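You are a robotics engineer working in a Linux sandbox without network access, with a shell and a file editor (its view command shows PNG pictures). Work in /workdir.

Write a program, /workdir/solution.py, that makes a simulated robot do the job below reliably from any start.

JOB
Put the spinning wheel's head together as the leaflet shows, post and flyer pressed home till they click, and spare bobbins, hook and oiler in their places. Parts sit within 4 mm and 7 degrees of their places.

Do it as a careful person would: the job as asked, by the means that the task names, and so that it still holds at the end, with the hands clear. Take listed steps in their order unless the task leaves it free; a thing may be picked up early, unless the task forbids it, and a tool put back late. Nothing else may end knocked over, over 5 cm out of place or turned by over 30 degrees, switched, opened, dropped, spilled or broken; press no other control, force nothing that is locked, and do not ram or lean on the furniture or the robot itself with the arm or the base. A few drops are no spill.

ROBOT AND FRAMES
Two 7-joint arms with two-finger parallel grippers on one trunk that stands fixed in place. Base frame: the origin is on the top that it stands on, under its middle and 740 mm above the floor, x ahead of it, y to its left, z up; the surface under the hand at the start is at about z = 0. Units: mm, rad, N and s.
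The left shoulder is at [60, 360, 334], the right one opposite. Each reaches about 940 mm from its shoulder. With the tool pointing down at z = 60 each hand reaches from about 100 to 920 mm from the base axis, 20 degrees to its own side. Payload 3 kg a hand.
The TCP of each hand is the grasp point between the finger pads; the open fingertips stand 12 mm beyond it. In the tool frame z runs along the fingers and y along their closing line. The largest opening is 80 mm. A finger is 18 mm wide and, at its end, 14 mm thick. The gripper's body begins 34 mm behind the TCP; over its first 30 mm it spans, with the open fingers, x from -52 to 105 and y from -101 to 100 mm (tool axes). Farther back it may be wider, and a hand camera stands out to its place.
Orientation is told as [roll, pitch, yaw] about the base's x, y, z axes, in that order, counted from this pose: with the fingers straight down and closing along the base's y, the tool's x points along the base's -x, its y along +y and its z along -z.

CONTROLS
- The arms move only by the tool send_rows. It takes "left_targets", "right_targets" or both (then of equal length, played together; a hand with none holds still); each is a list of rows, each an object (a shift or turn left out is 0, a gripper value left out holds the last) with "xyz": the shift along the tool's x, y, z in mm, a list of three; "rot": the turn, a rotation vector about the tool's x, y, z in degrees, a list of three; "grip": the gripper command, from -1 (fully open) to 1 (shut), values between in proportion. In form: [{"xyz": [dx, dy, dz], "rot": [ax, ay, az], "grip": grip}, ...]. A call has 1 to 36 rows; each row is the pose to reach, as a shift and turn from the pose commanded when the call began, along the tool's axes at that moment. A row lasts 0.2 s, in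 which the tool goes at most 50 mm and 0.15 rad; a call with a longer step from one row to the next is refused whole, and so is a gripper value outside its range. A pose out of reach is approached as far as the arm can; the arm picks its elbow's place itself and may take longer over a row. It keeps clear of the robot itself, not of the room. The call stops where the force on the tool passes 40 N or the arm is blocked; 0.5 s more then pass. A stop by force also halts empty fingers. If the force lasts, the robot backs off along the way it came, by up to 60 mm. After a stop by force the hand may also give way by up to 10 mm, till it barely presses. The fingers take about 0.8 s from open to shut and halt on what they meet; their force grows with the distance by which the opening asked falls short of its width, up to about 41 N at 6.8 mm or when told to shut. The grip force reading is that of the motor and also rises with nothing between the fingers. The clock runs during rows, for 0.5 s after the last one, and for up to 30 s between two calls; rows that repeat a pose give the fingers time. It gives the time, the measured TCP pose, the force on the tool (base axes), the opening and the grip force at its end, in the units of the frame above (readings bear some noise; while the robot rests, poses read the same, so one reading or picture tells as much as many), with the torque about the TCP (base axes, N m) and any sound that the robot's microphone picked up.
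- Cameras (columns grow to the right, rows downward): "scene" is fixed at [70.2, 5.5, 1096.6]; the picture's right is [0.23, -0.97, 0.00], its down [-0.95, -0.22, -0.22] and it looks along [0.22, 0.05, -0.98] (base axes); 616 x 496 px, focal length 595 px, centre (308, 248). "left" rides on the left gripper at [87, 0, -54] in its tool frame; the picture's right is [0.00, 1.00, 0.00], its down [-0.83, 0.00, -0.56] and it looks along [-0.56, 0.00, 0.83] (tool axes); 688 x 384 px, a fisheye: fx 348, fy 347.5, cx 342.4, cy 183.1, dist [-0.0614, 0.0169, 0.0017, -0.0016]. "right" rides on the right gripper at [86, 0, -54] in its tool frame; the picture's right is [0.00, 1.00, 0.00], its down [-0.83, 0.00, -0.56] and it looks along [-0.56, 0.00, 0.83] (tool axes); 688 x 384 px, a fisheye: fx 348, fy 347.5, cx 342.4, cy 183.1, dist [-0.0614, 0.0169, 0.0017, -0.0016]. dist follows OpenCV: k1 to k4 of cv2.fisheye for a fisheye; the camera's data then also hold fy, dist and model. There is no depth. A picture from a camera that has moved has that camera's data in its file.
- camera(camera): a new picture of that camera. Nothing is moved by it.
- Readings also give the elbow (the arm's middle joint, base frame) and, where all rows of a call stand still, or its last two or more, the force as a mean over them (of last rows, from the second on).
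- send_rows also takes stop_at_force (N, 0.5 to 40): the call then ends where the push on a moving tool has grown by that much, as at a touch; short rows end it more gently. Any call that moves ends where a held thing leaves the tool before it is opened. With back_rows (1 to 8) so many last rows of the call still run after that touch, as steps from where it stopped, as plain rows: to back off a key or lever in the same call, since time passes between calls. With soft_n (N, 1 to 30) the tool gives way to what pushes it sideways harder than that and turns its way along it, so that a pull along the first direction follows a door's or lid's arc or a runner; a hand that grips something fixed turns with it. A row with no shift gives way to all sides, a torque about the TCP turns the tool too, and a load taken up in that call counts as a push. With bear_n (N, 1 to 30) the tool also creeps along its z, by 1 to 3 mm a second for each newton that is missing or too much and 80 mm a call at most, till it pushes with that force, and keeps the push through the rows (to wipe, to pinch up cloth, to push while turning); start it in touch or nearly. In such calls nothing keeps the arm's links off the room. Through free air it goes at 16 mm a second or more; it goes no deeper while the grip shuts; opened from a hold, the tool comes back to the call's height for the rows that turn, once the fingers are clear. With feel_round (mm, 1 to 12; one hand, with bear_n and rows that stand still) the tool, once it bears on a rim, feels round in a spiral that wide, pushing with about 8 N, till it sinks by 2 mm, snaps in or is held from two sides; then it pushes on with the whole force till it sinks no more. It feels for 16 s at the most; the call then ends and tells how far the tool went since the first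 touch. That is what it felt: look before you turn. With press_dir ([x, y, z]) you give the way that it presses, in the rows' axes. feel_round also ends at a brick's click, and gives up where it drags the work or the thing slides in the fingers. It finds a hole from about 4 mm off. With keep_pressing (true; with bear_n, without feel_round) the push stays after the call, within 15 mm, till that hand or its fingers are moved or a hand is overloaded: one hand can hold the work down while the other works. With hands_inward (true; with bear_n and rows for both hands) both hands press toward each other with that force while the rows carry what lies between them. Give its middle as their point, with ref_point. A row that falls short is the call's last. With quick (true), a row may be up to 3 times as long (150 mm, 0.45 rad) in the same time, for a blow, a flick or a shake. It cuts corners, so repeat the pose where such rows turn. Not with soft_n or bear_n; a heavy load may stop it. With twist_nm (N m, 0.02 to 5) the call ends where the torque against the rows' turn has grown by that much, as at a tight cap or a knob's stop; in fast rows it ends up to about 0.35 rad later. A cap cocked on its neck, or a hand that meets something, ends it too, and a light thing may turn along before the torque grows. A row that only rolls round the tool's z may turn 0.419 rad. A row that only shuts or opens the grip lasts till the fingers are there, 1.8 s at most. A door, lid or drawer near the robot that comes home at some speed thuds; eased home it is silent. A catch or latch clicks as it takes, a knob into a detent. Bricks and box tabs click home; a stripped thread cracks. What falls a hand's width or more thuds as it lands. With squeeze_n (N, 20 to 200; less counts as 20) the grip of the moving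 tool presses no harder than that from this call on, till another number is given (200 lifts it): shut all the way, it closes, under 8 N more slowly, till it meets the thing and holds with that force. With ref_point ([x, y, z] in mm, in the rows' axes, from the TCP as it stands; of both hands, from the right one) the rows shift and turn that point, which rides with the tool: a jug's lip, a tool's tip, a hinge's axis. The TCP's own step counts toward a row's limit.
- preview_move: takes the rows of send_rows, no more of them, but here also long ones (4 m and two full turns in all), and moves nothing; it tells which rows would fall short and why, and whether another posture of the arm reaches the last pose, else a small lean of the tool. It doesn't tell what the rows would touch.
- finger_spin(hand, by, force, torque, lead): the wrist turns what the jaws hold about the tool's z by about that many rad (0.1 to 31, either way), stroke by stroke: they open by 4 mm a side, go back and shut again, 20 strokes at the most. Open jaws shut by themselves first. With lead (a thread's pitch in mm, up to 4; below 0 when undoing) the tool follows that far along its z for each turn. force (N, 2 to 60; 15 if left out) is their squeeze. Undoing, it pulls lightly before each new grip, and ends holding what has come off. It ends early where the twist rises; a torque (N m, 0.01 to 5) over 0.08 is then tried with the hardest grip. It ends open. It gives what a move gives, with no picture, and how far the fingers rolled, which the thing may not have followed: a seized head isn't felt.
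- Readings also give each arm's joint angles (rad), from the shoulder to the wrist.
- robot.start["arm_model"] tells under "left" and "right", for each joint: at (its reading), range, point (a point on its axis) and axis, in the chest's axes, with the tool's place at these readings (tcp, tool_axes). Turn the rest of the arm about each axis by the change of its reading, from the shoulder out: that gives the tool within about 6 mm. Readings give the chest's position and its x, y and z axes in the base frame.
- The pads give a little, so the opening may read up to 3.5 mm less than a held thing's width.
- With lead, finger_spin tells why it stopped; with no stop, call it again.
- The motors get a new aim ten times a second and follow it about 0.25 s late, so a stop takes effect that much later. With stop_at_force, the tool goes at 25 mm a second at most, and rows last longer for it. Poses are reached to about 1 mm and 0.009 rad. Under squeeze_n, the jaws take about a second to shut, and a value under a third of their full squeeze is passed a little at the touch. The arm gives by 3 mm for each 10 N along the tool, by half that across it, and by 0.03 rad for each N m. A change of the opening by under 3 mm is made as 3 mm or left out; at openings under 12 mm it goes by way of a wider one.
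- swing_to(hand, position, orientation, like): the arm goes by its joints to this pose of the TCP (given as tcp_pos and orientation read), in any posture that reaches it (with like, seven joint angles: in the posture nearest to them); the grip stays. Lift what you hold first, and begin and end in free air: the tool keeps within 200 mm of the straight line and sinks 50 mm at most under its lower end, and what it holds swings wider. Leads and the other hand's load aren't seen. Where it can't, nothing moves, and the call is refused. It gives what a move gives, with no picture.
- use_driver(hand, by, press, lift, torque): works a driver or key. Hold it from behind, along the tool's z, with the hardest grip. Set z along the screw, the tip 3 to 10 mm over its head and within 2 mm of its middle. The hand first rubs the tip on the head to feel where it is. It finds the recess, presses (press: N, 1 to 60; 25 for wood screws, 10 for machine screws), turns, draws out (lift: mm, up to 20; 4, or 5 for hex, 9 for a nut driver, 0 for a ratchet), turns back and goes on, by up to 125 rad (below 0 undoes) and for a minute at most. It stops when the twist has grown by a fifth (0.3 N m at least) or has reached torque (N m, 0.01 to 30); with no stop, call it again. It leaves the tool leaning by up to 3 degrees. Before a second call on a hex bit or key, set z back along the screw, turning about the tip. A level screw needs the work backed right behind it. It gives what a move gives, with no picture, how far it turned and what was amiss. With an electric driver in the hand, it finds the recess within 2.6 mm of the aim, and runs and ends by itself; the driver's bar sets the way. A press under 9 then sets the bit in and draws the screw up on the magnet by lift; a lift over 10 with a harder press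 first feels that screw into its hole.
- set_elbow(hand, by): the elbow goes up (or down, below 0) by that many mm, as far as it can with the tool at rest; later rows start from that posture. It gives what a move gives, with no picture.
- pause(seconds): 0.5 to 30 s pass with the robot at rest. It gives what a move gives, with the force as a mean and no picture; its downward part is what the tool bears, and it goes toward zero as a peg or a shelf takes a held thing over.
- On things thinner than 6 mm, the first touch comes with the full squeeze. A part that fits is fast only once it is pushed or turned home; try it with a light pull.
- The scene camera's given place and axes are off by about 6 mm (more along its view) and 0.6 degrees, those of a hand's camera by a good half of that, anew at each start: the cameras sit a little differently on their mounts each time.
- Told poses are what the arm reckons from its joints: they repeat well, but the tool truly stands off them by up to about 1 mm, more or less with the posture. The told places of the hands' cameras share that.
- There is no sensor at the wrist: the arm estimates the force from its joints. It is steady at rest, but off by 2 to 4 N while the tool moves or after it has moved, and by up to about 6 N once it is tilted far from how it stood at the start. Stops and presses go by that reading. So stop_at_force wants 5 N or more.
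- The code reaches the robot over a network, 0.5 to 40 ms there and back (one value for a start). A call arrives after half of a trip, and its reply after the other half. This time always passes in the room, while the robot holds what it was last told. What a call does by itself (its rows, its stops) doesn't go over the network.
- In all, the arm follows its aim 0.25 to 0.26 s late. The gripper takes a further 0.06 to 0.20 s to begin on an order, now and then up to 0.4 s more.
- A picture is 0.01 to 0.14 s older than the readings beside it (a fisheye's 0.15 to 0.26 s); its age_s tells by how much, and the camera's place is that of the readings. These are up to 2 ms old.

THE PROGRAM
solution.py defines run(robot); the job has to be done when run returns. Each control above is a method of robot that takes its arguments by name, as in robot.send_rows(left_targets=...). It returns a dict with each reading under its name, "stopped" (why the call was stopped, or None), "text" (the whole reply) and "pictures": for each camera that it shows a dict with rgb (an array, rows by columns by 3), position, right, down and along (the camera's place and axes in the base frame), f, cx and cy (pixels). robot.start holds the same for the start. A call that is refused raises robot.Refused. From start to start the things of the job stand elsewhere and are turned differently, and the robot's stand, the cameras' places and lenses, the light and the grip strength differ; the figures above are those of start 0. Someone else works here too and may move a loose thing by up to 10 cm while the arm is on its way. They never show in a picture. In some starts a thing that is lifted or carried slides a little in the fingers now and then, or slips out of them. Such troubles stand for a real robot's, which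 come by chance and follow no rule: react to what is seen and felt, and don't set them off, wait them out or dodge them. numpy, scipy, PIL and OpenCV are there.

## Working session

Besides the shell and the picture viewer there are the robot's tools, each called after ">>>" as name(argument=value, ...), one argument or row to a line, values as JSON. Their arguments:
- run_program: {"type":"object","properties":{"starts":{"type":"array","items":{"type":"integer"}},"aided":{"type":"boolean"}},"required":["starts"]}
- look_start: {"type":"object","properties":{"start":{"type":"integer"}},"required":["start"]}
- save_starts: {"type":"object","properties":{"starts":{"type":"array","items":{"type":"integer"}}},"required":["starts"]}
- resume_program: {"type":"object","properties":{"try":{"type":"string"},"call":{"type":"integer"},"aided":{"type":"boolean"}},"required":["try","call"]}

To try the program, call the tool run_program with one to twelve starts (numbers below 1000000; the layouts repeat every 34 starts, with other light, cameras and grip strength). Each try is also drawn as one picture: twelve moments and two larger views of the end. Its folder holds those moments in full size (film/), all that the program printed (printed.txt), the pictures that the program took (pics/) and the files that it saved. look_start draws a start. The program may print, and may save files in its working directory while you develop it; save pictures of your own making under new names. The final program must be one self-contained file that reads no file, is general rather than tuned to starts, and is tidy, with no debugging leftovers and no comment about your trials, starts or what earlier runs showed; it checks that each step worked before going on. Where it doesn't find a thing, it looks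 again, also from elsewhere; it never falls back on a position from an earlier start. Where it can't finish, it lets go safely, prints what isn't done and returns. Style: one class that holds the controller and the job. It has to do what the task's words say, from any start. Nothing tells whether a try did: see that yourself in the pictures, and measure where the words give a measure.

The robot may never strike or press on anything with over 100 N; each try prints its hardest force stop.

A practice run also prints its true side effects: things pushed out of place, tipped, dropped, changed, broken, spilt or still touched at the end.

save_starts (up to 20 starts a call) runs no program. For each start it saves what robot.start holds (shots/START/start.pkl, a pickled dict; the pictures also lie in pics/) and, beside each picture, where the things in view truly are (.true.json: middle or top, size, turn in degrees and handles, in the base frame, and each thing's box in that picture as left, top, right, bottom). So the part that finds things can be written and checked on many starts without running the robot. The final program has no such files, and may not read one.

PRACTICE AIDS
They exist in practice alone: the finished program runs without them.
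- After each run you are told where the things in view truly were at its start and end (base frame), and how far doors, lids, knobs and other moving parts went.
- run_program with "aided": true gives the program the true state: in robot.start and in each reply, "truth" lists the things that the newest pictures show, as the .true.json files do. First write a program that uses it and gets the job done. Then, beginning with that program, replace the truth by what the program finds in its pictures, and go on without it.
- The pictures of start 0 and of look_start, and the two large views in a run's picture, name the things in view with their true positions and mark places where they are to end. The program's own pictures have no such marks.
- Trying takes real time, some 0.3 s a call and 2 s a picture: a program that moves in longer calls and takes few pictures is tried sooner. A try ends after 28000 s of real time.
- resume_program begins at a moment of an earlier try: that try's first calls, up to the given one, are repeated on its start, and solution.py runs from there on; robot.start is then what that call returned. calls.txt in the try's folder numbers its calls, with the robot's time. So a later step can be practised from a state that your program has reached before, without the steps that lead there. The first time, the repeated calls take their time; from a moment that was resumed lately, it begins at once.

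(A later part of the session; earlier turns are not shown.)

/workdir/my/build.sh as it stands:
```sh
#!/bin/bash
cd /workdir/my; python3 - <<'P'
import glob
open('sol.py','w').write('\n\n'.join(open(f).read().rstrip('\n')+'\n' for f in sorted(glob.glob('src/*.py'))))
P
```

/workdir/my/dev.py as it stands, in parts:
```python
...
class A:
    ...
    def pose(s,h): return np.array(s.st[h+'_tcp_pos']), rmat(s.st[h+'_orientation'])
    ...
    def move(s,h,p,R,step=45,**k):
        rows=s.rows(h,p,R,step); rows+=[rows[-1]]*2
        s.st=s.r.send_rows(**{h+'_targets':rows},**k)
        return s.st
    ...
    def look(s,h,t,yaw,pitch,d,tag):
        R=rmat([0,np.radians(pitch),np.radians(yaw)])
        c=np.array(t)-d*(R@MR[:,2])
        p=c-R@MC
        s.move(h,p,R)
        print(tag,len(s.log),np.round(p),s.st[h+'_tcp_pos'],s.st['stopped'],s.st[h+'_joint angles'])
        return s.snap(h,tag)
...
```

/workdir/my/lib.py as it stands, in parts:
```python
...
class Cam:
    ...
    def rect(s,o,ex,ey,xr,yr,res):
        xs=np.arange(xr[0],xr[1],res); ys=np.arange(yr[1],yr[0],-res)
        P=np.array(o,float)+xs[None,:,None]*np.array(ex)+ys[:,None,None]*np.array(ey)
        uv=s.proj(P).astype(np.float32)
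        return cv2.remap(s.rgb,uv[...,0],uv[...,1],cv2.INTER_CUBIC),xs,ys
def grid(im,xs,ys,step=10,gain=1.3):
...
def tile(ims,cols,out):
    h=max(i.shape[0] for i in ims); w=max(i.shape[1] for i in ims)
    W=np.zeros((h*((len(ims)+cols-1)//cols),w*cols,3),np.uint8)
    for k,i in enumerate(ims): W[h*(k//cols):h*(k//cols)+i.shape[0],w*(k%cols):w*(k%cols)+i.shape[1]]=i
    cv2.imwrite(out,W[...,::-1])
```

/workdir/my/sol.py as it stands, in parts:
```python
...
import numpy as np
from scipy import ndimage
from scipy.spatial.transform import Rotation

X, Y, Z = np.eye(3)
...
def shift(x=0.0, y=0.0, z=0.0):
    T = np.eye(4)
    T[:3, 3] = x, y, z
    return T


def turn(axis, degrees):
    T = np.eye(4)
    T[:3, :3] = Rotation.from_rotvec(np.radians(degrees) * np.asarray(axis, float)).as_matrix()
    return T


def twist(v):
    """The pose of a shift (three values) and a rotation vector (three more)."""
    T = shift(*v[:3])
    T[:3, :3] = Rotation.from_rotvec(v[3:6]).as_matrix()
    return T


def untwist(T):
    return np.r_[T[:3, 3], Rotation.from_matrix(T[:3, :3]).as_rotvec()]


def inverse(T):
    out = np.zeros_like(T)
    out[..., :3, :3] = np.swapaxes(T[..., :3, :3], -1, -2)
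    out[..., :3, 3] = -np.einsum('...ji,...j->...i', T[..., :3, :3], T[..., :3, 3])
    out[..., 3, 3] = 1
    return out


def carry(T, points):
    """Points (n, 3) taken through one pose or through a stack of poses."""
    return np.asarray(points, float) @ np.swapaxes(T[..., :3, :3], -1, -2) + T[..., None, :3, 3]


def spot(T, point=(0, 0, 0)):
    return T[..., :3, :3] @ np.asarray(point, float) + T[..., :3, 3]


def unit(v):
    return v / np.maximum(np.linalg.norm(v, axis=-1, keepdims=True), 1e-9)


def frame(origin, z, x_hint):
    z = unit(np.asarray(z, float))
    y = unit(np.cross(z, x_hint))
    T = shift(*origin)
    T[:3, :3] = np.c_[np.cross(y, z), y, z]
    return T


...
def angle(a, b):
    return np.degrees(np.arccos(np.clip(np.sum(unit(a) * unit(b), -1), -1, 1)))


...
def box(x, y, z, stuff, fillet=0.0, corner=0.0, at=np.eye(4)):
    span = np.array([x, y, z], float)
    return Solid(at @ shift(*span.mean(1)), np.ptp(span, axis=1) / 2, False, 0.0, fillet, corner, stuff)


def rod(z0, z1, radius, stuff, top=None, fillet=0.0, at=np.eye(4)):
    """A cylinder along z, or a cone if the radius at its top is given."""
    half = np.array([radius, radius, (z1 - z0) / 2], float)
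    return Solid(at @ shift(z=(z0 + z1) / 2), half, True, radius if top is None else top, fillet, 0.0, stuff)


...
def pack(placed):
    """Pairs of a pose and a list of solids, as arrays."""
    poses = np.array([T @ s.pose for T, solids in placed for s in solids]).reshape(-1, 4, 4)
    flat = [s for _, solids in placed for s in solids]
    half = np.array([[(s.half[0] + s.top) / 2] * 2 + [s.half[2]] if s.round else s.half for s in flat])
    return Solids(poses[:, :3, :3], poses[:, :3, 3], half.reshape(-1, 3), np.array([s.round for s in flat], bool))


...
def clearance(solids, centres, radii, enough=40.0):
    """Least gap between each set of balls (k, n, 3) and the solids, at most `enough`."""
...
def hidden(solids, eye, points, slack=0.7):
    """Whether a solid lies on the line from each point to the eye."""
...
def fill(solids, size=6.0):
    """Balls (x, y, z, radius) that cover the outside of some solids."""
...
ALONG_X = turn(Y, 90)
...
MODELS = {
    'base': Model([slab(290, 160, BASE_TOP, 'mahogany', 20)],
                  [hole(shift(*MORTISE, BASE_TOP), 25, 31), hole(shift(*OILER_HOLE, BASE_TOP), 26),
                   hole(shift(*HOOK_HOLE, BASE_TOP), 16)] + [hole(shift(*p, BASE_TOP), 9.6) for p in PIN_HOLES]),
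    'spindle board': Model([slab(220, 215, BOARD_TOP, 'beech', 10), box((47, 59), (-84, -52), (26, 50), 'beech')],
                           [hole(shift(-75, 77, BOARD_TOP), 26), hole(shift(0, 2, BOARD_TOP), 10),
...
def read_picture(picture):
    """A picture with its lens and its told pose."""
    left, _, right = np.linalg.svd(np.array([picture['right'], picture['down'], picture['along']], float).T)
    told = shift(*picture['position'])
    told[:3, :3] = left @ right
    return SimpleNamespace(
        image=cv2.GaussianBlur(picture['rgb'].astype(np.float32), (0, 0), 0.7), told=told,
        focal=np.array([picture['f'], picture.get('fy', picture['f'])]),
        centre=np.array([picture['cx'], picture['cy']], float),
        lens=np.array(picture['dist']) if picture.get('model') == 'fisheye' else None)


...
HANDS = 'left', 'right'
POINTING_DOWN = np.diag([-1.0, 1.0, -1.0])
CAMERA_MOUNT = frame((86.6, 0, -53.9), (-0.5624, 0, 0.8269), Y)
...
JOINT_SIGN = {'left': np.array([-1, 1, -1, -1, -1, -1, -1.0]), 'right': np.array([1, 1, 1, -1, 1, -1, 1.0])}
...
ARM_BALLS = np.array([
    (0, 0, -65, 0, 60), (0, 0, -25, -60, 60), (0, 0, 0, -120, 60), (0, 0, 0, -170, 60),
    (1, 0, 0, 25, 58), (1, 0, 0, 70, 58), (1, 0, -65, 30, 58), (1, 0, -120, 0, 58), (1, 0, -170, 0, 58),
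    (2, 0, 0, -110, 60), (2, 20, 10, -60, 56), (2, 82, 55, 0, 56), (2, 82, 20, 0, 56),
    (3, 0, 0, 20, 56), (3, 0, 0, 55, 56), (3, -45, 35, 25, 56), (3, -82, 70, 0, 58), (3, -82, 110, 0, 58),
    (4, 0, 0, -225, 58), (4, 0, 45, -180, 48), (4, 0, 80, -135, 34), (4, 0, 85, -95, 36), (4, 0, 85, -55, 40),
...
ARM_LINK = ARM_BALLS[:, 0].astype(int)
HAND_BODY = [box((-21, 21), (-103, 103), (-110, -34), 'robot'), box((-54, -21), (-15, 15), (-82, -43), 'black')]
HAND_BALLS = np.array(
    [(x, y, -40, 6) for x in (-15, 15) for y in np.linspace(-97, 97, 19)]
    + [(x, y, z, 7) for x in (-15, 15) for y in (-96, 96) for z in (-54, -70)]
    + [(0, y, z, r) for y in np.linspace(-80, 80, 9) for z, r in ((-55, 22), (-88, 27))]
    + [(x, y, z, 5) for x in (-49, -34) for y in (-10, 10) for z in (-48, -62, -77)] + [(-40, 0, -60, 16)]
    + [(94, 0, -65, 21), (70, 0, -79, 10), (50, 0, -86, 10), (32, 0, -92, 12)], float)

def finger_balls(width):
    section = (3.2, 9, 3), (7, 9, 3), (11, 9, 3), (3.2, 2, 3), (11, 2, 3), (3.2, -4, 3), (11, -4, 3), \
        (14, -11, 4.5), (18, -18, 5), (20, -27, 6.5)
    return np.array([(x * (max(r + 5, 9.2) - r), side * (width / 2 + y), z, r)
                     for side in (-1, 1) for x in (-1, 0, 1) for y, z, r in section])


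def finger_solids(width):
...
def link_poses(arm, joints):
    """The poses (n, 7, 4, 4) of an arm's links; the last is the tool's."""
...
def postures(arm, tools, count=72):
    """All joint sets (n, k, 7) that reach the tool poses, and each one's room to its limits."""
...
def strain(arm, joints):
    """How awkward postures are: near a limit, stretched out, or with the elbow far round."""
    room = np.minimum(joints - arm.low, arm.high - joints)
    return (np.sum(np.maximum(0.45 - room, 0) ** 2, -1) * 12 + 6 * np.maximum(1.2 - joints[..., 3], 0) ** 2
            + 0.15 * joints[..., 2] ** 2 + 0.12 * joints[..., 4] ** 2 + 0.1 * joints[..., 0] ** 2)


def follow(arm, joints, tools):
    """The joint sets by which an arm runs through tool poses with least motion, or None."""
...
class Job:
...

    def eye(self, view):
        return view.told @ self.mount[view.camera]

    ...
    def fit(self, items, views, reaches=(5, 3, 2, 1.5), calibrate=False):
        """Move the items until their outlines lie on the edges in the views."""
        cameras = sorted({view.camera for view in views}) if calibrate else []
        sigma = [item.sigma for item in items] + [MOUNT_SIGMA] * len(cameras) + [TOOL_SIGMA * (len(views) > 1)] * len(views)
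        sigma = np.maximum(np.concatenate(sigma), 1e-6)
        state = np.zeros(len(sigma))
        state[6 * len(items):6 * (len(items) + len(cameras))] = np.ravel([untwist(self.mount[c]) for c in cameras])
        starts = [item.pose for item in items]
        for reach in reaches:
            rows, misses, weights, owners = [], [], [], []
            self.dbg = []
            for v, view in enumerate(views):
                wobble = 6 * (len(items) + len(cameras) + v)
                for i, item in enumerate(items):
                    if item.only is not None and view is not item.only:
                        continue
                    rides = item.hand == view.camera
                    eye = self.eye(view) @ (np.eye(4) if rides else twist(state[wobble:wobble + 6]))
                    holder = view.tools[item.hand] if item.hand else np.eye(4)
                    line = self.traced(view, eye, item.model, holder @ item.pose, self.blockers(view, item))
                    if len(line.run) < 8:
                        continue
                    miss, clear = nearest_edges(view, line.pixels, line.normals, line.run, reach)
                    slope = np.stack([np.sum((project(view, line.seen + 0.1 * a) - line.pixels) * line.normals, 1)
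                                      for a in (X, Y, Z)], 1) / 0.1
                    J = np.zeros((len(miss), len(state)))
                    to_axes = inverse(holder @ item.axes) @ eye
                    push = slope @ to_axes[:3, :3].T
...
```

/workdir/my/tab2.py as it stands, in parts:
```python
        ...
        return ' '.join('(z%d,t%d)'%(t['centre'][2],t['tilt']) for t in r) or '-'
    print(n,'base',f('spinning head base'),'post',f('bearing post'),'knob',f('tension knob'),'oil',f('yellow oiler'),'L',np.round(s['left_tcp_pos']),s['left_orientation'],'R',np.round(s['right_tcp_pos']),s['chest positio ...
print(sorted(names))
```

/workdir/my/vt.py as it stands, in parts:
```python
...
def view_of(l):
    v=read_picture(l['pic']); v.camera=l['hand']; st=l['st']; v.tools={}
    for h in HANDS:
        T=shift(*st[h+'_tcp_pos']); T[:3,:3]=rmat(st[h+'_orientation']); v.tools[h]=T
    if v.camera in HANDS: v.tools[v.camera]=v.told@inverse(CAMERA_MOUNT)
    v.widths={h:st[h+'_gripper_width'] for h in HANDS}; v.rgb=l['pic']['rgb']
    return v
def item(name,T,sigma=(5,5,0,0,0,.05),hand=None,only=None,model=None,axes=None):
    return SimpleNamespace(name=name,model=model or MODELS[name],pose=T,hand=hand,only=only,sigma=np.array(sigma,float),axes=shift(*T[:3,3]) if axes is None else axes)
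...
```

View /workdir/my/v.png

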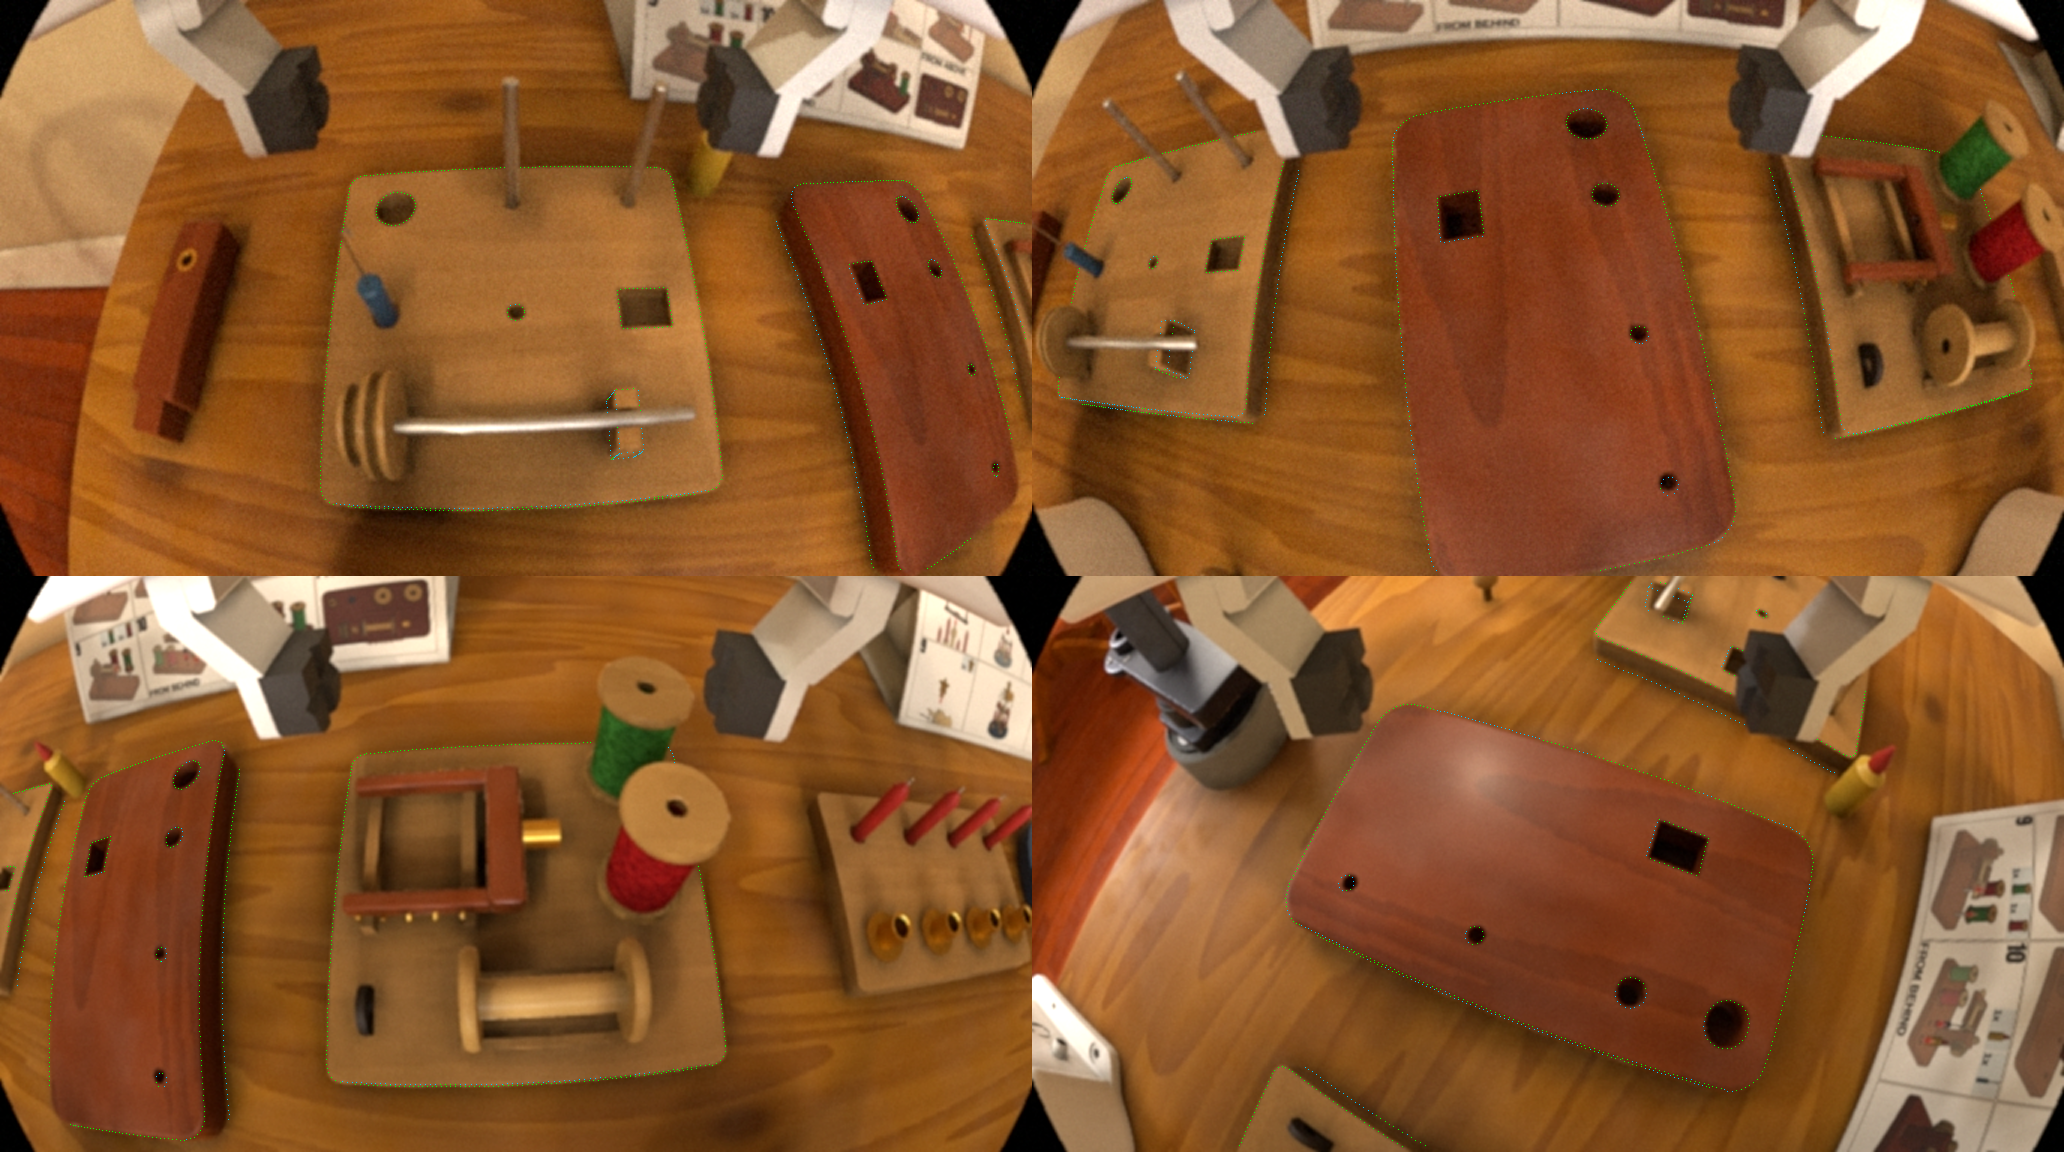

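```bash
cd /workdir/my; cat > t.py <<'E'
from vt import *
from lib import Cam,grid
s=pickle.load(open('/workdir/shots/12/start.pkl','rb')); c=Cam(s['pictures']['scene'])
a=grid(*c.rect([0,0,0],[1,0,0],[0,0,1],(-250,200),(-30,620),1.0),step=25,gain=1)
s=pickle.load(open('/workdir/shots/26/start.pkl','rb')); c=Cam(s['pictures']['scene'])
b=grid(*c.rect([0,0,0],[1,0,0],[0,0,1],(-250,200),(-30,620),1.0),step=25,gain=1)
s=pickle.load(open('/workdir/shots/6/start.pkl','rb')); c=Cam(s['pictures']['scene'])
d=grid(*c.rect([0,0,0],[0,-1,0],[1,0,0],(-1150,350),(-250,1000),2.0),step=50,gain=1)
tile([a,b,d],3,'v.png')
E
python3 t.py
```

```text
(no output)
```

View /workdir/my/v.png

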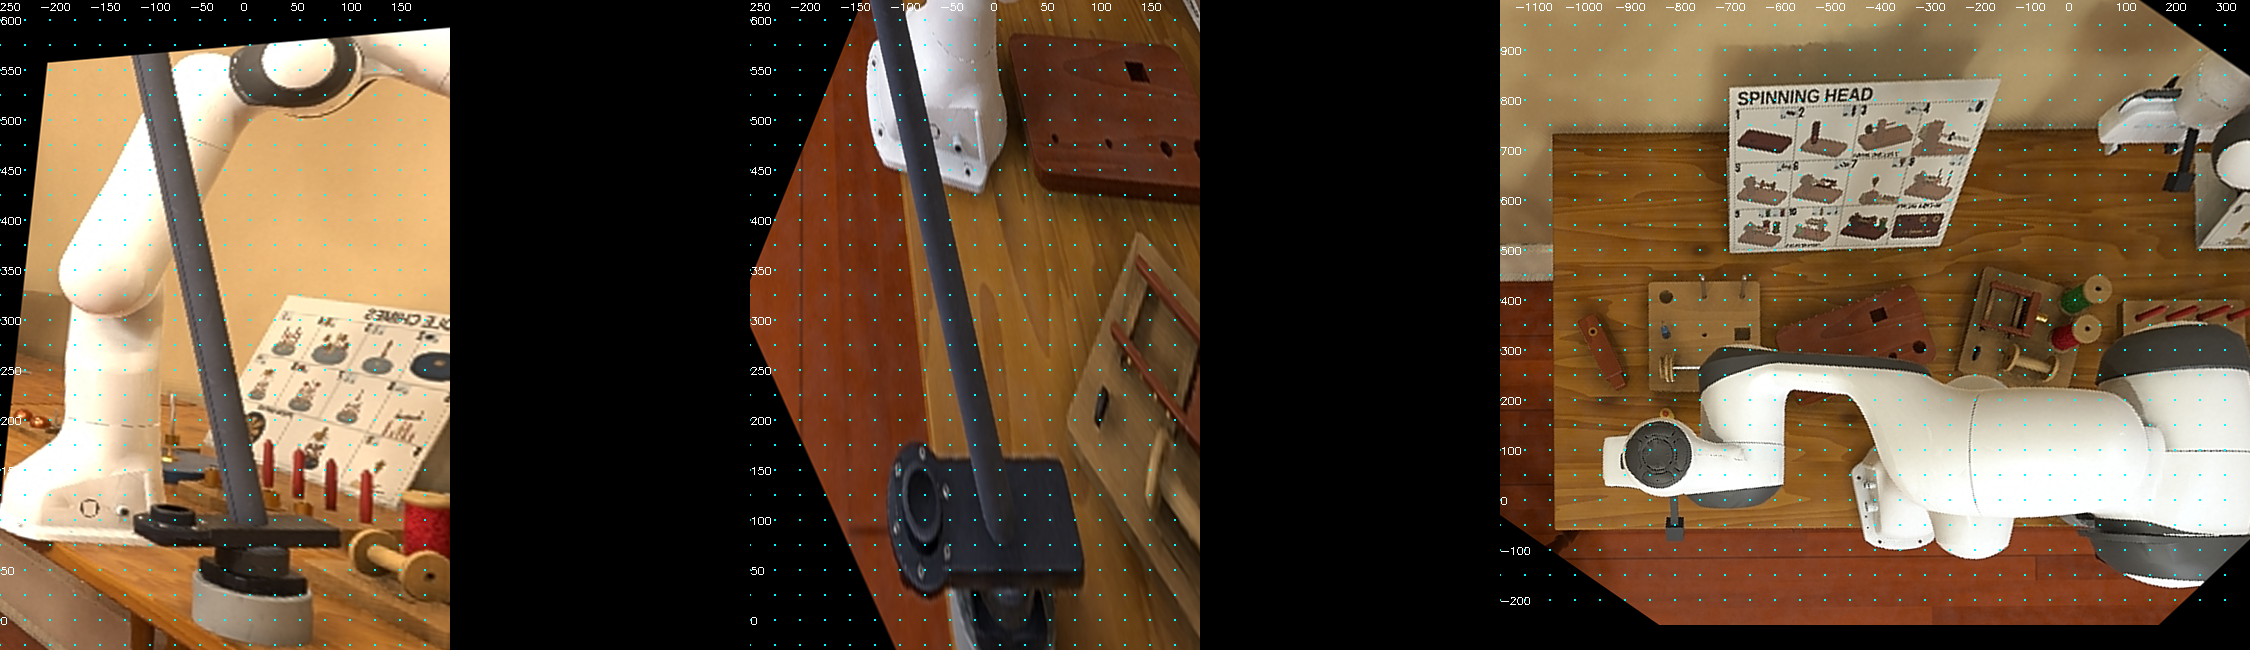

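```bash
cd /workdir/my; python3 - <<'E'
s=open('src/5_job.py').read()
fit=s[s.index('    def eye(self, view):'):s.index('\n\nMOUNT_SIGMA')]
open('src/6_see.py','w').write('    # ------------------------------------------------------------ seeing\n\n'+fit)
s=open('src/1_geom.py').read()
s=s.replace("from scipy import ndimage\n","from scipy import ndimage\nfrom scipy.sparse.csgraph import dijkstra\n")
open('src/1_geom.py','w').write(s)
s=open('src/4_arm.py').read()
s+='''

def relax(arm, joints):
    """The least awkward posture near the given one that holds the tool in the same pose."""
    tool = link_poses(arm, joints)[:, 6]
    q, room = (a[0] for a in postures(arm, tool, 500))
    near = (room > 0.02) & (np.abs(q - joints).max(1) < 0.3)
    return q[near][np.argmin(strain(arm, q[near]))] if near.any() else joints


def arm_balls(links):
    """Centres (n, m, 3) of an arm's balls, from its link poses."""
    at = links[:, ARM_LINK]
    return np.einsum('nmij,mj->nmi', at[..., :3, :3], ARM_BALLS[:, 1:4]) + at[..., :3, 3]


def ball_gaps(centres, radii, others, other_radii):
    """Least gap between two sets of balls, for each of n postures."""
    apart = np.linalg.norm(centres[:, :, None] - others[:, None], axis=-1)
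    return (apart - radii[:, None] - other_radii).min((1, 2))


def subdivide(poses, step=15.0, degrees=5.0):
    """Poses in short steps along straight lines through the given ones, the first left out."""
    fine = []
    for A, B in zip(poses, poses[1:]):
        change = untwist(inverse(A) @ B)
        count = int(max(np.linalg.norm(change[:3]) / step, np.degrees(np.linalg.norm(change[3:])) / degrees)) + 1
        fine += [A @ twist(change * (i + 1) / count) for i in range(count)]
    return fine
'''
s=s.replace('''

def finger_balls''','''
HAND_HULL = np.array([(0, y, -70, 42) for y in (-68, -23, 23, 68)] + [(0, y, -8, 24) for y in (-40, 0, 40)]
                     + [(94, 0, -65, 24), (-36, 0, -62, 26)], float)

# The table, the wall behind it, the camera's mast and the arms' feet.
ROOM = ([box((-70, 800), (-3000, 3000), (-100, 0), 'table'), box((745, 900), (-3000, 3000), (-100, 2000), 'wall'),
         rod(0, 75, 50, 'robot'), box((-110, 78), (-30, 30), (70, 105), 'robot'),
         rod(0, 900, 20, 'robot', at=shift(z=95) @ turn(Y, -12))]
        + [rod(0, 300, 60, 'robot', at=shift(60, y)) for y in (-360, 360)]
        + [rod(0, 130, 76, 'robot', at=shift(60, y)) for y in (-360, 360)]
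        + [box((-98, 60), (y - 97, y + 97), (0, 110), 'robot') for y in (-360, 360)])


def finger_balls''',1)
open('src/4_arm.py','w').write(s)
E
cat > src/5_job.py <<'E'
# ---------------------------------------------------------------- the job

MOUNT_SIGMA = np.array([3, 3, 3, 0.006, 0.006, 0.006])
TOOL_SIGMA = np.array([0.4, 0.4, 0.4, 0.0008, 0.0008, 0.0008])
JOINT_WEIGHT = np.array([1.0, 1.0, 0.8, 0.8, 0.4, 0.4, 0.25])

Station = namedtuple('Station', 'arm path joints cost index')


class Setback(Exception):
    """A step could not be planned, or did not work."""


class Job:
    def __init__(self, robot):
        self.robot = robot
        self.random = np.random.default_rng(0)
        self.mount = {camera: np.eye(4) for camera in HANDS + ('scene',)}
        self.at = {}
        self.keep_out = []
        self.arms = {}
        for hand in HANDS:
            model = robot.start['arm_model'][hand]
            low, high = np.array(model['range']).T
            self.arms[hand] = SimpleNamespace(
                hand=hand, sign=JOINT_SIGN[hand], low=low, high=high, aim=None, load=None, grip=None,
                shoulder=np.add(model['point'][0], robot.start['chest position']))
        self.note(robot.start)

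    # ------------------------------------------------------------ the controls

    def note(self, reply):
        """Take over the readings of a reply."""
        self.reply = reply
        for hand, arm in self.arms.items():
            arm.tool = shift(*reply[hand + '_tcp_pos'])
            arm.tool[:3, :3] = Rotation.from_euler('xyz', reply[hand + '_orientation']).as_matrix() @ POINTING_DOWN
            arm.joints = np.array(reply[hand + '_joint angles'])
            arm.width = reply[hand + '_gripper_width']
            arm.force = np.array(reply.get(hand + '_mean force', reply[hand + '_wrist_force']))
            if arm.aim is None:
                arm.aim = arm.tool

    def other(self, arm):
        return self.arms[HANDS[arm.hand == 'left']]

    def send(self, arm, poses, step=30.0, **options):
        """Run the tool along straight lines through the poses; tell why it stopped early, if it did."""
        poses = subdivide([arm.aim] + list(poses), step, 7.0)
        for i in range(0, len(poses), 35):
            changes = [untwist(inverse(arm.aim) @ T) for T in poses[i:i + 35]]
            rows = [{'xyz': c[:3].tolist(), 'rot': np.degrees(c[3:]).tolist()} for c in changes + changes[-1:]]
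            self.note(self.robot.send_rows(**{arm.hand + '_targets': rows}, **options))
            arm.aim = poses[i:i + 35][-1]
            if self.reply['stopped'] or np.linalg.norm(spot(arm.aim) - spot(arm.tool)) > 8:
                arm.aim = arm.tool
                return self.reply['stopped'] or 'fell short'
        return None

    def jaws(self, arm, width, **options):
        self.note(self.robot.send_rows(**{arm.hand + '_targets': [{'grip': 1 - width / 40}] * 2}, **options))

    def swing(self, arm, joints):
        tool = link_poses(arm, joints)[0, 6]
        self.note(self.robot.swing_to(
            hand=arm.hand, position=spot(tool).tolist(), like=joints.tolist(),
            orientation=Rotation.from_matrix(tool[:3, :3] @ POINTING_DOWN).as_euler('xyz').tolist()))
        arrived = not self.reply['stopped'] and np.linalg.norm(spot(tool) - spot(arm.tool)) < 8
        arm.aim = tool if arrived else arm.tool
        if not arrived:
            raise Setback(f'the {arm.hand} arm was stopped on its way')

    # ------------------------------------------------------------ keeping clear

    def obstacles(self, without=()):
        things = [(T, MODELS[name].solids) for name, T in self.at.items() if name not in without]
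        return pack([(np.eye(4), ROOM + self.keep_out)] + things)

    def tool_balls(self, width, load=None, grip=None):
        """Balls in the tool's frame that cover the hand and what it holds."""
        balls = [HAND_BALLS, finger_balls(width)]
        if load:
            held = fill(MODELS[load].solids, 9)
            balls.append(np.c_[carry(grip, held[:, :3]), held[:, 3]])
        return np.vstack(balls)

    def hull(self, links, extra=np.zeros((0, 4))):
        """Coarse balls of a whole arm with its hand: centres for each posture, and radii."""
        hand = np.vstack([HAND_HULL, extra])
        return np.concatenate([arm_balls(links), carry(links[:, 6], hand[:, :3])], 1), np.r_[ARM_BALLS[:, 4], hand[:, 3]]

    def arm_gaps(self, arm, links, solids, partner=None, extra=np.zeros((0, 4))):
        """Least gap of an arm's links to the things, to itself and to the other arm in the posture `partner`."""
        centres, radii = self.hull(links, extra)
        link = np.r_[ARM_LINK, np.full(len(radii) - len(ARM_LINK), 7)]
        moving, upper, lower = (link > 1) & (link < 7), link < 3, link > 4
        gaps = np.minimum(clearance(solids, centres[:, moving], radii[moving]),
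                          ball_gaps(centres[:, upper], radii[upper], centres[:, lower], radii[lower]))
        forearm = (link == 4) & (np.r_[ARM_BALLS[:, 3], np.zeros(len(radii) - len(ARM_LINK))] < -100)
        gaps = np.minimum(gaps, 15 + ball_gaps(centres[:, forearm], radii[forearm], centres[:, link == 7], radii[link == 7]))
        if partner is not None:
            gaps = np.minimum(gaps, ball_gaps(centres, radii, *self.hull(link_poses(self.other(arm), partner))) - 8)
        return gaps

    def stations(self, arm, paths, costs, balls, solids, margin=2.0, partner=None):
        """Rate tool paths (n, k, 4, 4); give for each its cost and the best posture at its last pose."""
        costs, joints = np.array(costs, float), np.zeros((len(paths), 7))
        for k in reversed(range(paths.shape[1])):
            live = np.flatnonzero(np.isfinite(costs))
            gap = clearance(solids, carry(paths[live, k], balls[:, :3]), balls[:, 3], 16)
            costs[live] += np.where(gap > margin, 3 / paths.shape[1] * (1 - gap / 16) ** 2, np.inf)
        live = np.flatnonzero(np.isfinite(costs))
        if not len(live):
            return costs, joints
        q, room = postures(arm, paths[live, 0], 36)
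        costs[live] += 0.3 * np.where(room > 0.05, strain(arm, q), np.inf).min(1)
        q, room = postures(arm, paths[live, -1])
        awkward = np.where(room > 0.07, strain(arm, q), np.inf)
        best = np.full(len(live), np.inf)
        for _ in range(3):
            index = np.argmin(awkward, 1)
            rows = np.flatnonzero(awkward[np.arange(len(live)), index] < best)
            if not len(rows):
                break
            trial = q[rows, index[rows]]
            gap = self.arm_gaps(arm, link_poses(arm, trial), solids, partner)
            rating = np.where(gap > 8, awkward[rows, index[rows]] + 2 * (1 - gap / 40) ** 2, np.inf)
            joints[live[rows[rating < best[rows]]]] = trial[rating < best[rows]]
            best[rows] = np.minimum(rating, best[rows])
            awkward[rows] = np.where(np.abs(q[rows] - trial[:, None]).max(-1) < 0.35, np.inf, awkward[rows])
        costs[live] += best
        return costs, joints

    def lead_in(self, arm, path, joints, solids, partner=None):
        """The posture at a path's first pose from which the arm runs clear to the given posture at its last."""
        for last in (relax(arm, joints), joints):
            way = follow(arm, last, [path[-1]] + subdivide(path[::-1], 20))
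            if way is not None and np.minimum(way - arm.low, arm.high - way).min() > 0.04:
                if self.arm_gaps(arm, link_poses(arm, way), solids, partner).min() > 6:
                    return way[-1]
        return None

    def choose(self, arms, paths, costs, balls, solids, margin=2.0, beside=False):
        """The best feasible stations among the tool paths, one after the other."""
        rated = []
        for arm in arms:
            partner = self.other(arm).joints if beside else None
            cost, joints = self.stations(arm, paths, costs, balls(arm), solids, margin, partner)
            cost += 0.25 * np.linalg.norm((joints - arm.joints) * JOINT_WEIGHT, axis=1)
            rated += [(cost[i], i, arm, joints[i], partner) for i in np.flatnonzero(np.isfinite(cost))]
        for cost, i, arm, joints, partner in sorted(rated, key=lambda r: r[:2])[:40]:
            joints = self.lead_in(arm, paths[i], joints, solids, partner)
            if joints is not None:
                yield Station(arm, paths[i], joints, cost, i)

    def route(self, arm, goal, partner):
        """Postures that lead clear of everything from where the arm is to the goal, or None."""
        solids, balls = self.obstacles(), self.tool_balls(arm.width, arm.load, arm.grip)
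        extra = balls[len(HAND_BALLS) + len(finger_balls(0)):][::6] + (0, 0, 0, 8)
        ends = link_poses(arm, [arm.joints, goal])[:, 6]

        def measure(joints):
            links = link_poses(arm, joints)
            centres = carry(links[:, 6], balls[:, :3])
            gap = np.minimum(clearance(solids, centres, balls[:, 3], 30), self.arm_gaps(arm, links, solids, partner, extra))
            return gap, (centres[..., 2] - balls[:, 3]).min(1), links[:, 6]

        end_gap, end_height, _ = measure([arm.joints, goal])

        def free(joints):
            gap, height, tools = measure(joints)
            away = np.linalg.norm(spot(tools)[:, None] - spot(ends), axis=-1)
            needed = np.minimum((end_gap - 2 + 0.1 * away).min(1), 25)
            return (gap > needed) & (height > np.minimum((end_height - 10 + 0.25 * away).min(1), 140))

        def joined(a, b):
            count = int(np.sum(np.abs(b - a) * JOINT_WEIGHT) * 16) + 3
            between_them = np.linspace(a, b, count)[1:-1]
            return all(free(between_them[i::4]).all() for i in (2, 0, 1, 3) if i < len(between_them))

        nodes = [arm.joints, goal, self.resting(arm)]
        for q, tool in zip(nodes[:2], ends):
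            for rise in (shift(z=240) @ tool, shift(z=120) @ tool @ shift(z=-120)):
                way = follow(arm, q, subdivide([tool, rise], 60))
                nodes += [] if way is None else list(way)
        blocked, open_edges = set(), set()
        for attempt in range(6):
            if attempt:
                pairs = np.array(nodes)[self.random.integers(min(len(nodes), 12), size=(2, 70))]
                share = self.random.random((70, 1))
                nodes += list(pairs[0] * share + pairs[1] * (1 - share) + self.random.normal(0, 0.15 + 0.12 * attempt, (70, 7)))
            fresh = np.clip(nodes[2:], arm.low + 0.06, arm.high - 0.06)
            nodes = nodes[:2] + list(fresh[free(fresh)])
            points = np.array(nodes) * JOINT_WEIGHT
            for _ in range(60):
                lengths = np.linalg.norm(points[:, None] - points, axis=-1) ** 1.15 + 0.6
                for a, b in blocked:
                    lengths[a, b] = lengths[b, a] = 0
                before = dijkstra(lengths, indices=1, return_predecessors=True)[1]
                if before[0] < 0:
                    break
                chain = [0]
                while chain[-1] != 1:
                    chain.append(before[chain[-1]])
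                for edge in zip(chain, chain[1:]):
                    if edge not in open_edges:
                        (open_edges if joined(nodes[edge[0]], nodes[edge[1]]) else blocked).add(edge)
                        if edge in blocked:
                            break
                else:
                    return [nodes[i] for i in chain[1:]]
        return None

    def resting(self, arm):
        """A posture high up on the arm's own side, out of the way."""
        return np.array([-0.9, -0.75, 0.0, 2.25, 0.0, 1.55, -0.8])

    def travel(self, arm, way):
        """Swing through postures, in pieces that each keep the tool near a straight line."""
        for goal in way:
            start = arm.joints
            for count in range(1, 9):
                tips = spot(link_poses(arm, np.linspace(start, goal, 4 * count + 1))[:, 6])
                pieces = np.array([tips[4 * i:4 * i + 5] for i in range(count)])
                chords = np.linspace(pieces[:, 0], pieces[:, 4], 5, axis=1)
                sinks = pieces[:, [0, 4], 2].min(1) - pieces[..., 2].min(1)
                if np.linalg.norm(pieces - chords, axis=-1).max() < 110 and sinks.max() < 30:
                    break
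            for joints in np.linspace(start, goal, count + 1)[1:]:
                self.swing(arm, joints)

    def park(self, arm):
        if np.abs(arm.joints - self.resting(arm)).max() > 0.25:
            way = self.route(arm, self.resting(arm), self.other(arm).joints)
            if way is None:
                raise Setback(f'the {arm.hand} arm has no clear way back')
            self.travel(arm, way)

    def go(self, station, beside=False):
        """Bring an arm to the start of a station; the other arm makes room unless it works beside it."""
        arm, other = station.arm, self.other(station.arm)
        if not beside:
            way = np.vstack([np.linspace(arm.joints, station.joints, 8), follow(arm, station.joints, station.path)])
            if ball_gaps(*self.hull(link_poses(arm, way)), *self.hull(link_poses(other, other.joints))).min() < 90:
                self.park(other)
        way = self.route(arm, station.joints, other.joints)
        if way is not None:
            self.travel(arm, way)
        return way is not None

    def reach(self, stations, beside=False):
        """Go to the first of the stations that there is a way to."""
        for _, station in zip(range(4), stations):
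            if self.go(station, beside):
                return station
        raise Setback('there is no clear way there')
E
python3 - <<'E'
s=open('/workdir/my/src/6_see.py').read()
s=s.replace('''    def eye(self, view):''','''    def snap(self, camera):
        """Take a picture, and keep with it how the hands stood."""
        view = read_picture(self.robot.camera(camera=camera)['pictures'][camera])
        view.camera = camera
        if camera in HANDS:
            self.arms[camera].tool = view.told @ inverse(CAMERA_MOUNT)
        view.tools = {hand: arm.tool for hand, arm in self.arms.items()}
        view.holds = {hand: (arm.width, arm.load, arm.grip) for hand, arm in self.arms.items()}
        view.links = {hand: link_poses(arm, arm.joints) for hand, arm in self.arms.items()}
        return view

    def blockers(self, view, without=()):
        """The solids that may hide something in a view."""
        placed = [(np.eye(4), ROOM[2:])] + [(T, MODELS[name].solids) for name, T in self.at.items() if name not in without]
        for hand, (width, load, grip) in view.holds.items():
            if 'fingers' not in without:
                placed.append((view.tools[hand], HAND_BODY + finger_solids(width + 1)))
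            if load and load not in without:
                placed.append((view.tools[hand] @ grip, MODELS[load].solids))
            if hand != view.camera:
                placed += [(shift(*c), [rod(-r, r, r, 'robot')]) for c, r in zip(arm_balls(view.links[hand])[0], ARM_BALLS[:, 4])]
        return pack(placed)

    def viewpoints(self, arms, points, distance, without=(), unlike=(), facing=None, beside=False):
        """Stations from which a hand's camera sees the points, from another side than the views `unlike`."""
        middle = points.mean(0)
        sides = [Z] + [spot(turn(Z, a + e) @ turn(Y, e), Z) for e in (20, 38, 56) for a in range(0, 360, 30)]
        eyes = np.array([frame(middle + d * side, -side, X + 0.01 * Y) @ turn(Z, roll) @ turn(X, -3)
                         for d in (distance, 1.3 * distance) for side in sides for roll in range(0, 360, 45)])
        tools = eyes @ inverse(CAMERA_MOUNT)
        lean = angle(tools[:, :3, 2], -Z)
        eyes, tools, lean = eyes[lean < 62], tools[lean < 62], lean[lean < 62]
        sight = spot(eyes) - middle
        costs = (lean / 60) ** 2 + 3 * (np.linalg.norm(sight, axis=1) / distance - 1)
        costs += 1.5 * (angle(sight, Z if facing is None else facing) / 60) ** 2
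        for view in unlike:
            costs += 3 * np.maximum(1 - angle(sight, spot(view.told) - middle) / 45, 0)
            costs += 1.5 * np.maximum(1 - angle(tools[:, :3, 0], view.tools['left' if view.camera == 'scene' else view.camera][:3, 0]) / 100, 0)
        seen = carry(inverse(eyes), points)
        across, down = (np.degrees(np.arctan2(seen[..., i], seen[..., 2])) for i in (0, 1))
        costs += 8 * np.mean((np.abs(across) > 48) | (down < -26) | (down > 15), 1)
        covers = self.obstacles(without)
        places, index = np.unique(spot(eyes).round(), axis=0, return_inverse=True)
        costs += 8 * np.array([hidden(covers, eye, points, 6).mean() for eye in places])[index.ravel()]
        return self.choose(arms, tools[:, None], costs, lambda arm: self.tool_balls(arm.width, arm.load, arm.grip),
                           self.obstacles(), 25, beside)

    def eye(self, view):''',1)
s=s.replace("self.blockers(view, item)","self.blockers(view, [item.name])")
open('/workdir/my/src/6_see.py','w').write(s)
E
./build.sh; cat > devjob.py <<'E'
"""dev subclass: truth-based world, logging"""
import sys; sys.path.insert(0,'/workdir/my')
from sol import *
import sol, pickle, time, json
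np.set_printoptions(precision=2,suppress=True,linewidth=200)
ON_SB={'spindle':shift(1,-68,47)@ALONG_X@shift(z=-62),'hook':shift(-75,2,6),'inner pin':shift(0,77,65),'outer pin':shift(75,77,65)}
ON_BB={'washer':shift(-85,-67,25)@ALONG_X,'empty bobbin':shift(13,-66,46)@ALONG_X,'red bobbin':shift(70,9,62.5),'green bobbin':shift(71,83,62.5),'flyer':shift(-37,27,38)@ALONG_X@shift(z=19)}
def world_of(things):
    th={t['name']:t for t in things}; W={}
    def P(t,z=0): return shift(t['centre'][0],t['centre'][1],z)@turn(Z,t['yaw'])
    if 'spinning head base' in th: W['base']=P(th['spinning head base'])
    if 'spinning head leaflet' in th: W['leaflet']=P(th['spinning head leaflet'])
    if 'spindle parts board' in th: W['spindle board']=P(th['spindle parts board'])
    elif 'blue threading hook' in th: W['spindle board']=P(th['blue threading hook'])@shift(75,-2)
    if 'bobbin board' in th: W['bobbin board']=P(th['bobbin board'])
    elif 'red wool bobbin' in th: W['bobbin board']=P(th['red wool bobbin'])@shift(-70,-9)
    for b,on in (('spindle board',ON_SB),('bobbin board',ON_BB)):
        if b in W: W.update({n:W[b]@T for n,T in on.items()})
    if 'bearing post' in th:
        t=th['bearing post']; W['post']=P(t,18)@turn(Z,180)@ALONG_X@shift(z=-54) if t['tilt'] else P(t,22)
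    if 'tension knob' in th:
        t=th['tension knob']; W['knob']=P(t,11)@ALONG_X@shift(z=-2) if t['tilt'] else P(t,18)
    if 'yellow oiler' in th: W['oiler']=P(th['yellow oiler'])
    return W
def layout(n):
    th=[]
    for c in ['scene','left','right']: th+=json.load(open(f'/workdir/shots/{n}/pics/000_{c}.true.json'))['things']
    return world_of(th)
class Timed:
    def __init__(s,r): s.r=r; s.t={}; s.start=r.start; s.Refused=r.Refused
    def __getattr__(s,n):
        def f(**k):
            t=time.time()
            try: return getattr(s.r,n)(**k)
            finally: a=s.t.setdefault(n,[0,0]); a[0]+=1; a[1]+=time.time()-t
        return f
class Dev(Job):
    def __init__(s,robot):
        s.views=[]; s.t0=time.time(); s.tag=''
        super().__init__(Timed(robot))
    def snap(s,camera):
        v=super().snap(camera); v.tag=s.tag; v.at=dict(s.at); v.clock=s.reply['clock']; v.mount=dict(s.mount); s.views.append(v); return v
    def save(s):
        print('real',round(time.time()-s.t0),'cpu',round(time.process_time()),{k:(v[0],round(v[1])) for k,v in s.robot.t.items()})
        pickle.dump([{k:x for k,x in vars(v).items() if k not in('image','maps')} for v in s.views],open('views.pkl','wb'))
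E
python3 - <<'E'
s=open('/workdir/my/src/3_vision.py').read()
s=s.replace("        image=cv2.GaussianBlur(","        rgb=picture['rgb'], image=cv2.GaussianBlur(")
open('/workdir/my/src/3_vision.py','w').write(s)
E
./build.sh; cat > ../solution.py <<'E'
import sys; sys.path.insert(0,'/workdir/my')
from devjob import *
def run(robot):
    j=Dev(robot); j.at=layout(0)
    def pts(n): return carry(j.at[n],fill(MODELS[n].solids,30)[:,:3])
    try:
        for name,hands,d,k in [('base',['left'],300,3),('base',['right'],300,3),('spindle',HANDS,150,4),('knob',HANDS,120,4),('hook',HANDS,140,3),('oiler',HANDS,130,3),('inner pin',HANDS,140,2),('post',HANDS,170,3),
                               ('washer',HANDS,125,4),('flyer',HANDS,160,3),('empty bobbin',HANDS,140,3),('red bobbin',HANDS,160,3)]:
            vs=[]; j.tag=name
            for i in range(k):
                t=time.time()
                st=j.reach(j.viewpoints([j.arms[h] for h in hands],pts(name),d,[name],vs,facing=None if i==0 or name=='base' else unit(np.array([np.cos(2.1*i),np.sin(2.1*i),.5]))))
                vs.append(j.snap(st.arm.hand))
                print(len(j.views)-1,name,st.arm.hand,round(st.cost,1),spot(st.arm.tool),np.abs(st.arm.joints-st.joints).max().round(3),untwist(inverse(st.path[0])@st.arm.tool)[:3],round(time.time()-t,1))
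        for h in HANDS:
            j.tag='fingers'
            for w in (60,40,20,0,80):
                j.jaws(j.arms[h],w); j.snap(h)
    finally: j.save()
E
```

```text
(no output)
```

>>> run_program(
  starts=[0],
)

```text
start 0: the program crashed; ended at 0 s after 0 calls; force stops 0; side effects: none; picture: runs/007_start0/film.png
truly, at the start (base frame, mm): spinning head base middle [284.0, 15.0, 15.0], turned -171.0 degrees; whorl spindle middle [248.0, 305.0, 47.0], turned -10.0 degrees; leather washer middle [244.0, -182.0, 25.0], turned -177.0 degrees; empty bobbin middle [250.0, -279.0, 46.0], turned -177.0 degrees; tension knob middle [107.0, 211.0, 20.0], turned 160.0 degrees; blue threading hook middle [315.0, 383.0, 61.0], turned -88.0 degrees; yellow oiler middle [429.0, 174.0, 40.0], turned -45.0 degrees; steel bobbin pin middle [396.0, 236.0, 65.0], turned -88.0 degrees; red wool bobbin middle [320.0, -333.0, 63.0], turned -87.0 degrees; steel bobbin pin middle [393.0, 311.0, 65.0], turned -88.0 degrees; green wool bobbin middle [395.0, -330.0, 63.0], turned -87.0 degrees; bearing post middle [304.0, 533.0, 18.0], turned 176.0 degrees; wooden flyer middle [340.0, -225.0, 38.0], turned 90.0 degrees; spinning head leaflet middle [618.0, 8.0, 133.0], turned -89.0 degrees; bobbin board middle [315.0, -263.0, 18.0], turned -87.0 degrees; spindle parts board middle [316.0, 308.0, 25.0], turned -88.0 degrees
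truly, at the end (base frame, mm): spinning head base middle [284.0, 15.0, 15.0], turned -171.0 degrees; whorl spindle middle [248.0, 305.0, 47.0], turned -10.0 degrees; leather washer middle [244.0, -182.0, 25.0], turned -177.0 degrees; empty bobbin middle [250.0, -279.0, 46.0], turned -177.0 degrees; tension knob middle [107.0, 211.0, 20.0], turned 160.0 degrees; blue threading hook middle [315.0, 383.0, 61.0], turned -88.0 degrees; yellow oiler middle [429.0, 174.0, 40.0], turned -45.0 degrees; steel bobbin pin middle [396.0, 236.0, 65.0], turned -88.0 degrees; red wool bobbin middle [320.0, -333.0, 63.0], turned -87.0 degrees; steel bobbin pin middle [393.0, 311.0, 65.0], turned -88.0 degrees; green wool bobbin middle [395.0, -330.0, 63.0], turned -87.0 degrees; bearing post middle [304.0, 533.0, 18.0], turned 176.0 degrees; wooden flyer middle [340.0, -225.0, 38.0], turned 90.0 degrees; spinning head leaflet middle [618.0, 8.0, 133.0], turned -89.0 degrees; bobbin board middle [315.0, -263.0, 18.0], turned -87.0 degrees; spindle parts board middle [316.0, 308.0, 25.0], turned -88.0 degrees
real 0 cpu 1 {}
Traceback (most recent call last):
  File "solution.py", line 12, in run
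    st=j.reach(j.viewpoints([j.arms[h] for h in hands],pts(name),d,[name],vs,facing=None if i==0 or name=='base' else unit(np.array([np.cos(2.1*i),np.sin(2.1*i),.5]))))
  File "/workdir/my/sol.py", line 814, in reach
    raise Setback('there is no clear way there')
sol.Setback: there is no clear way there
```

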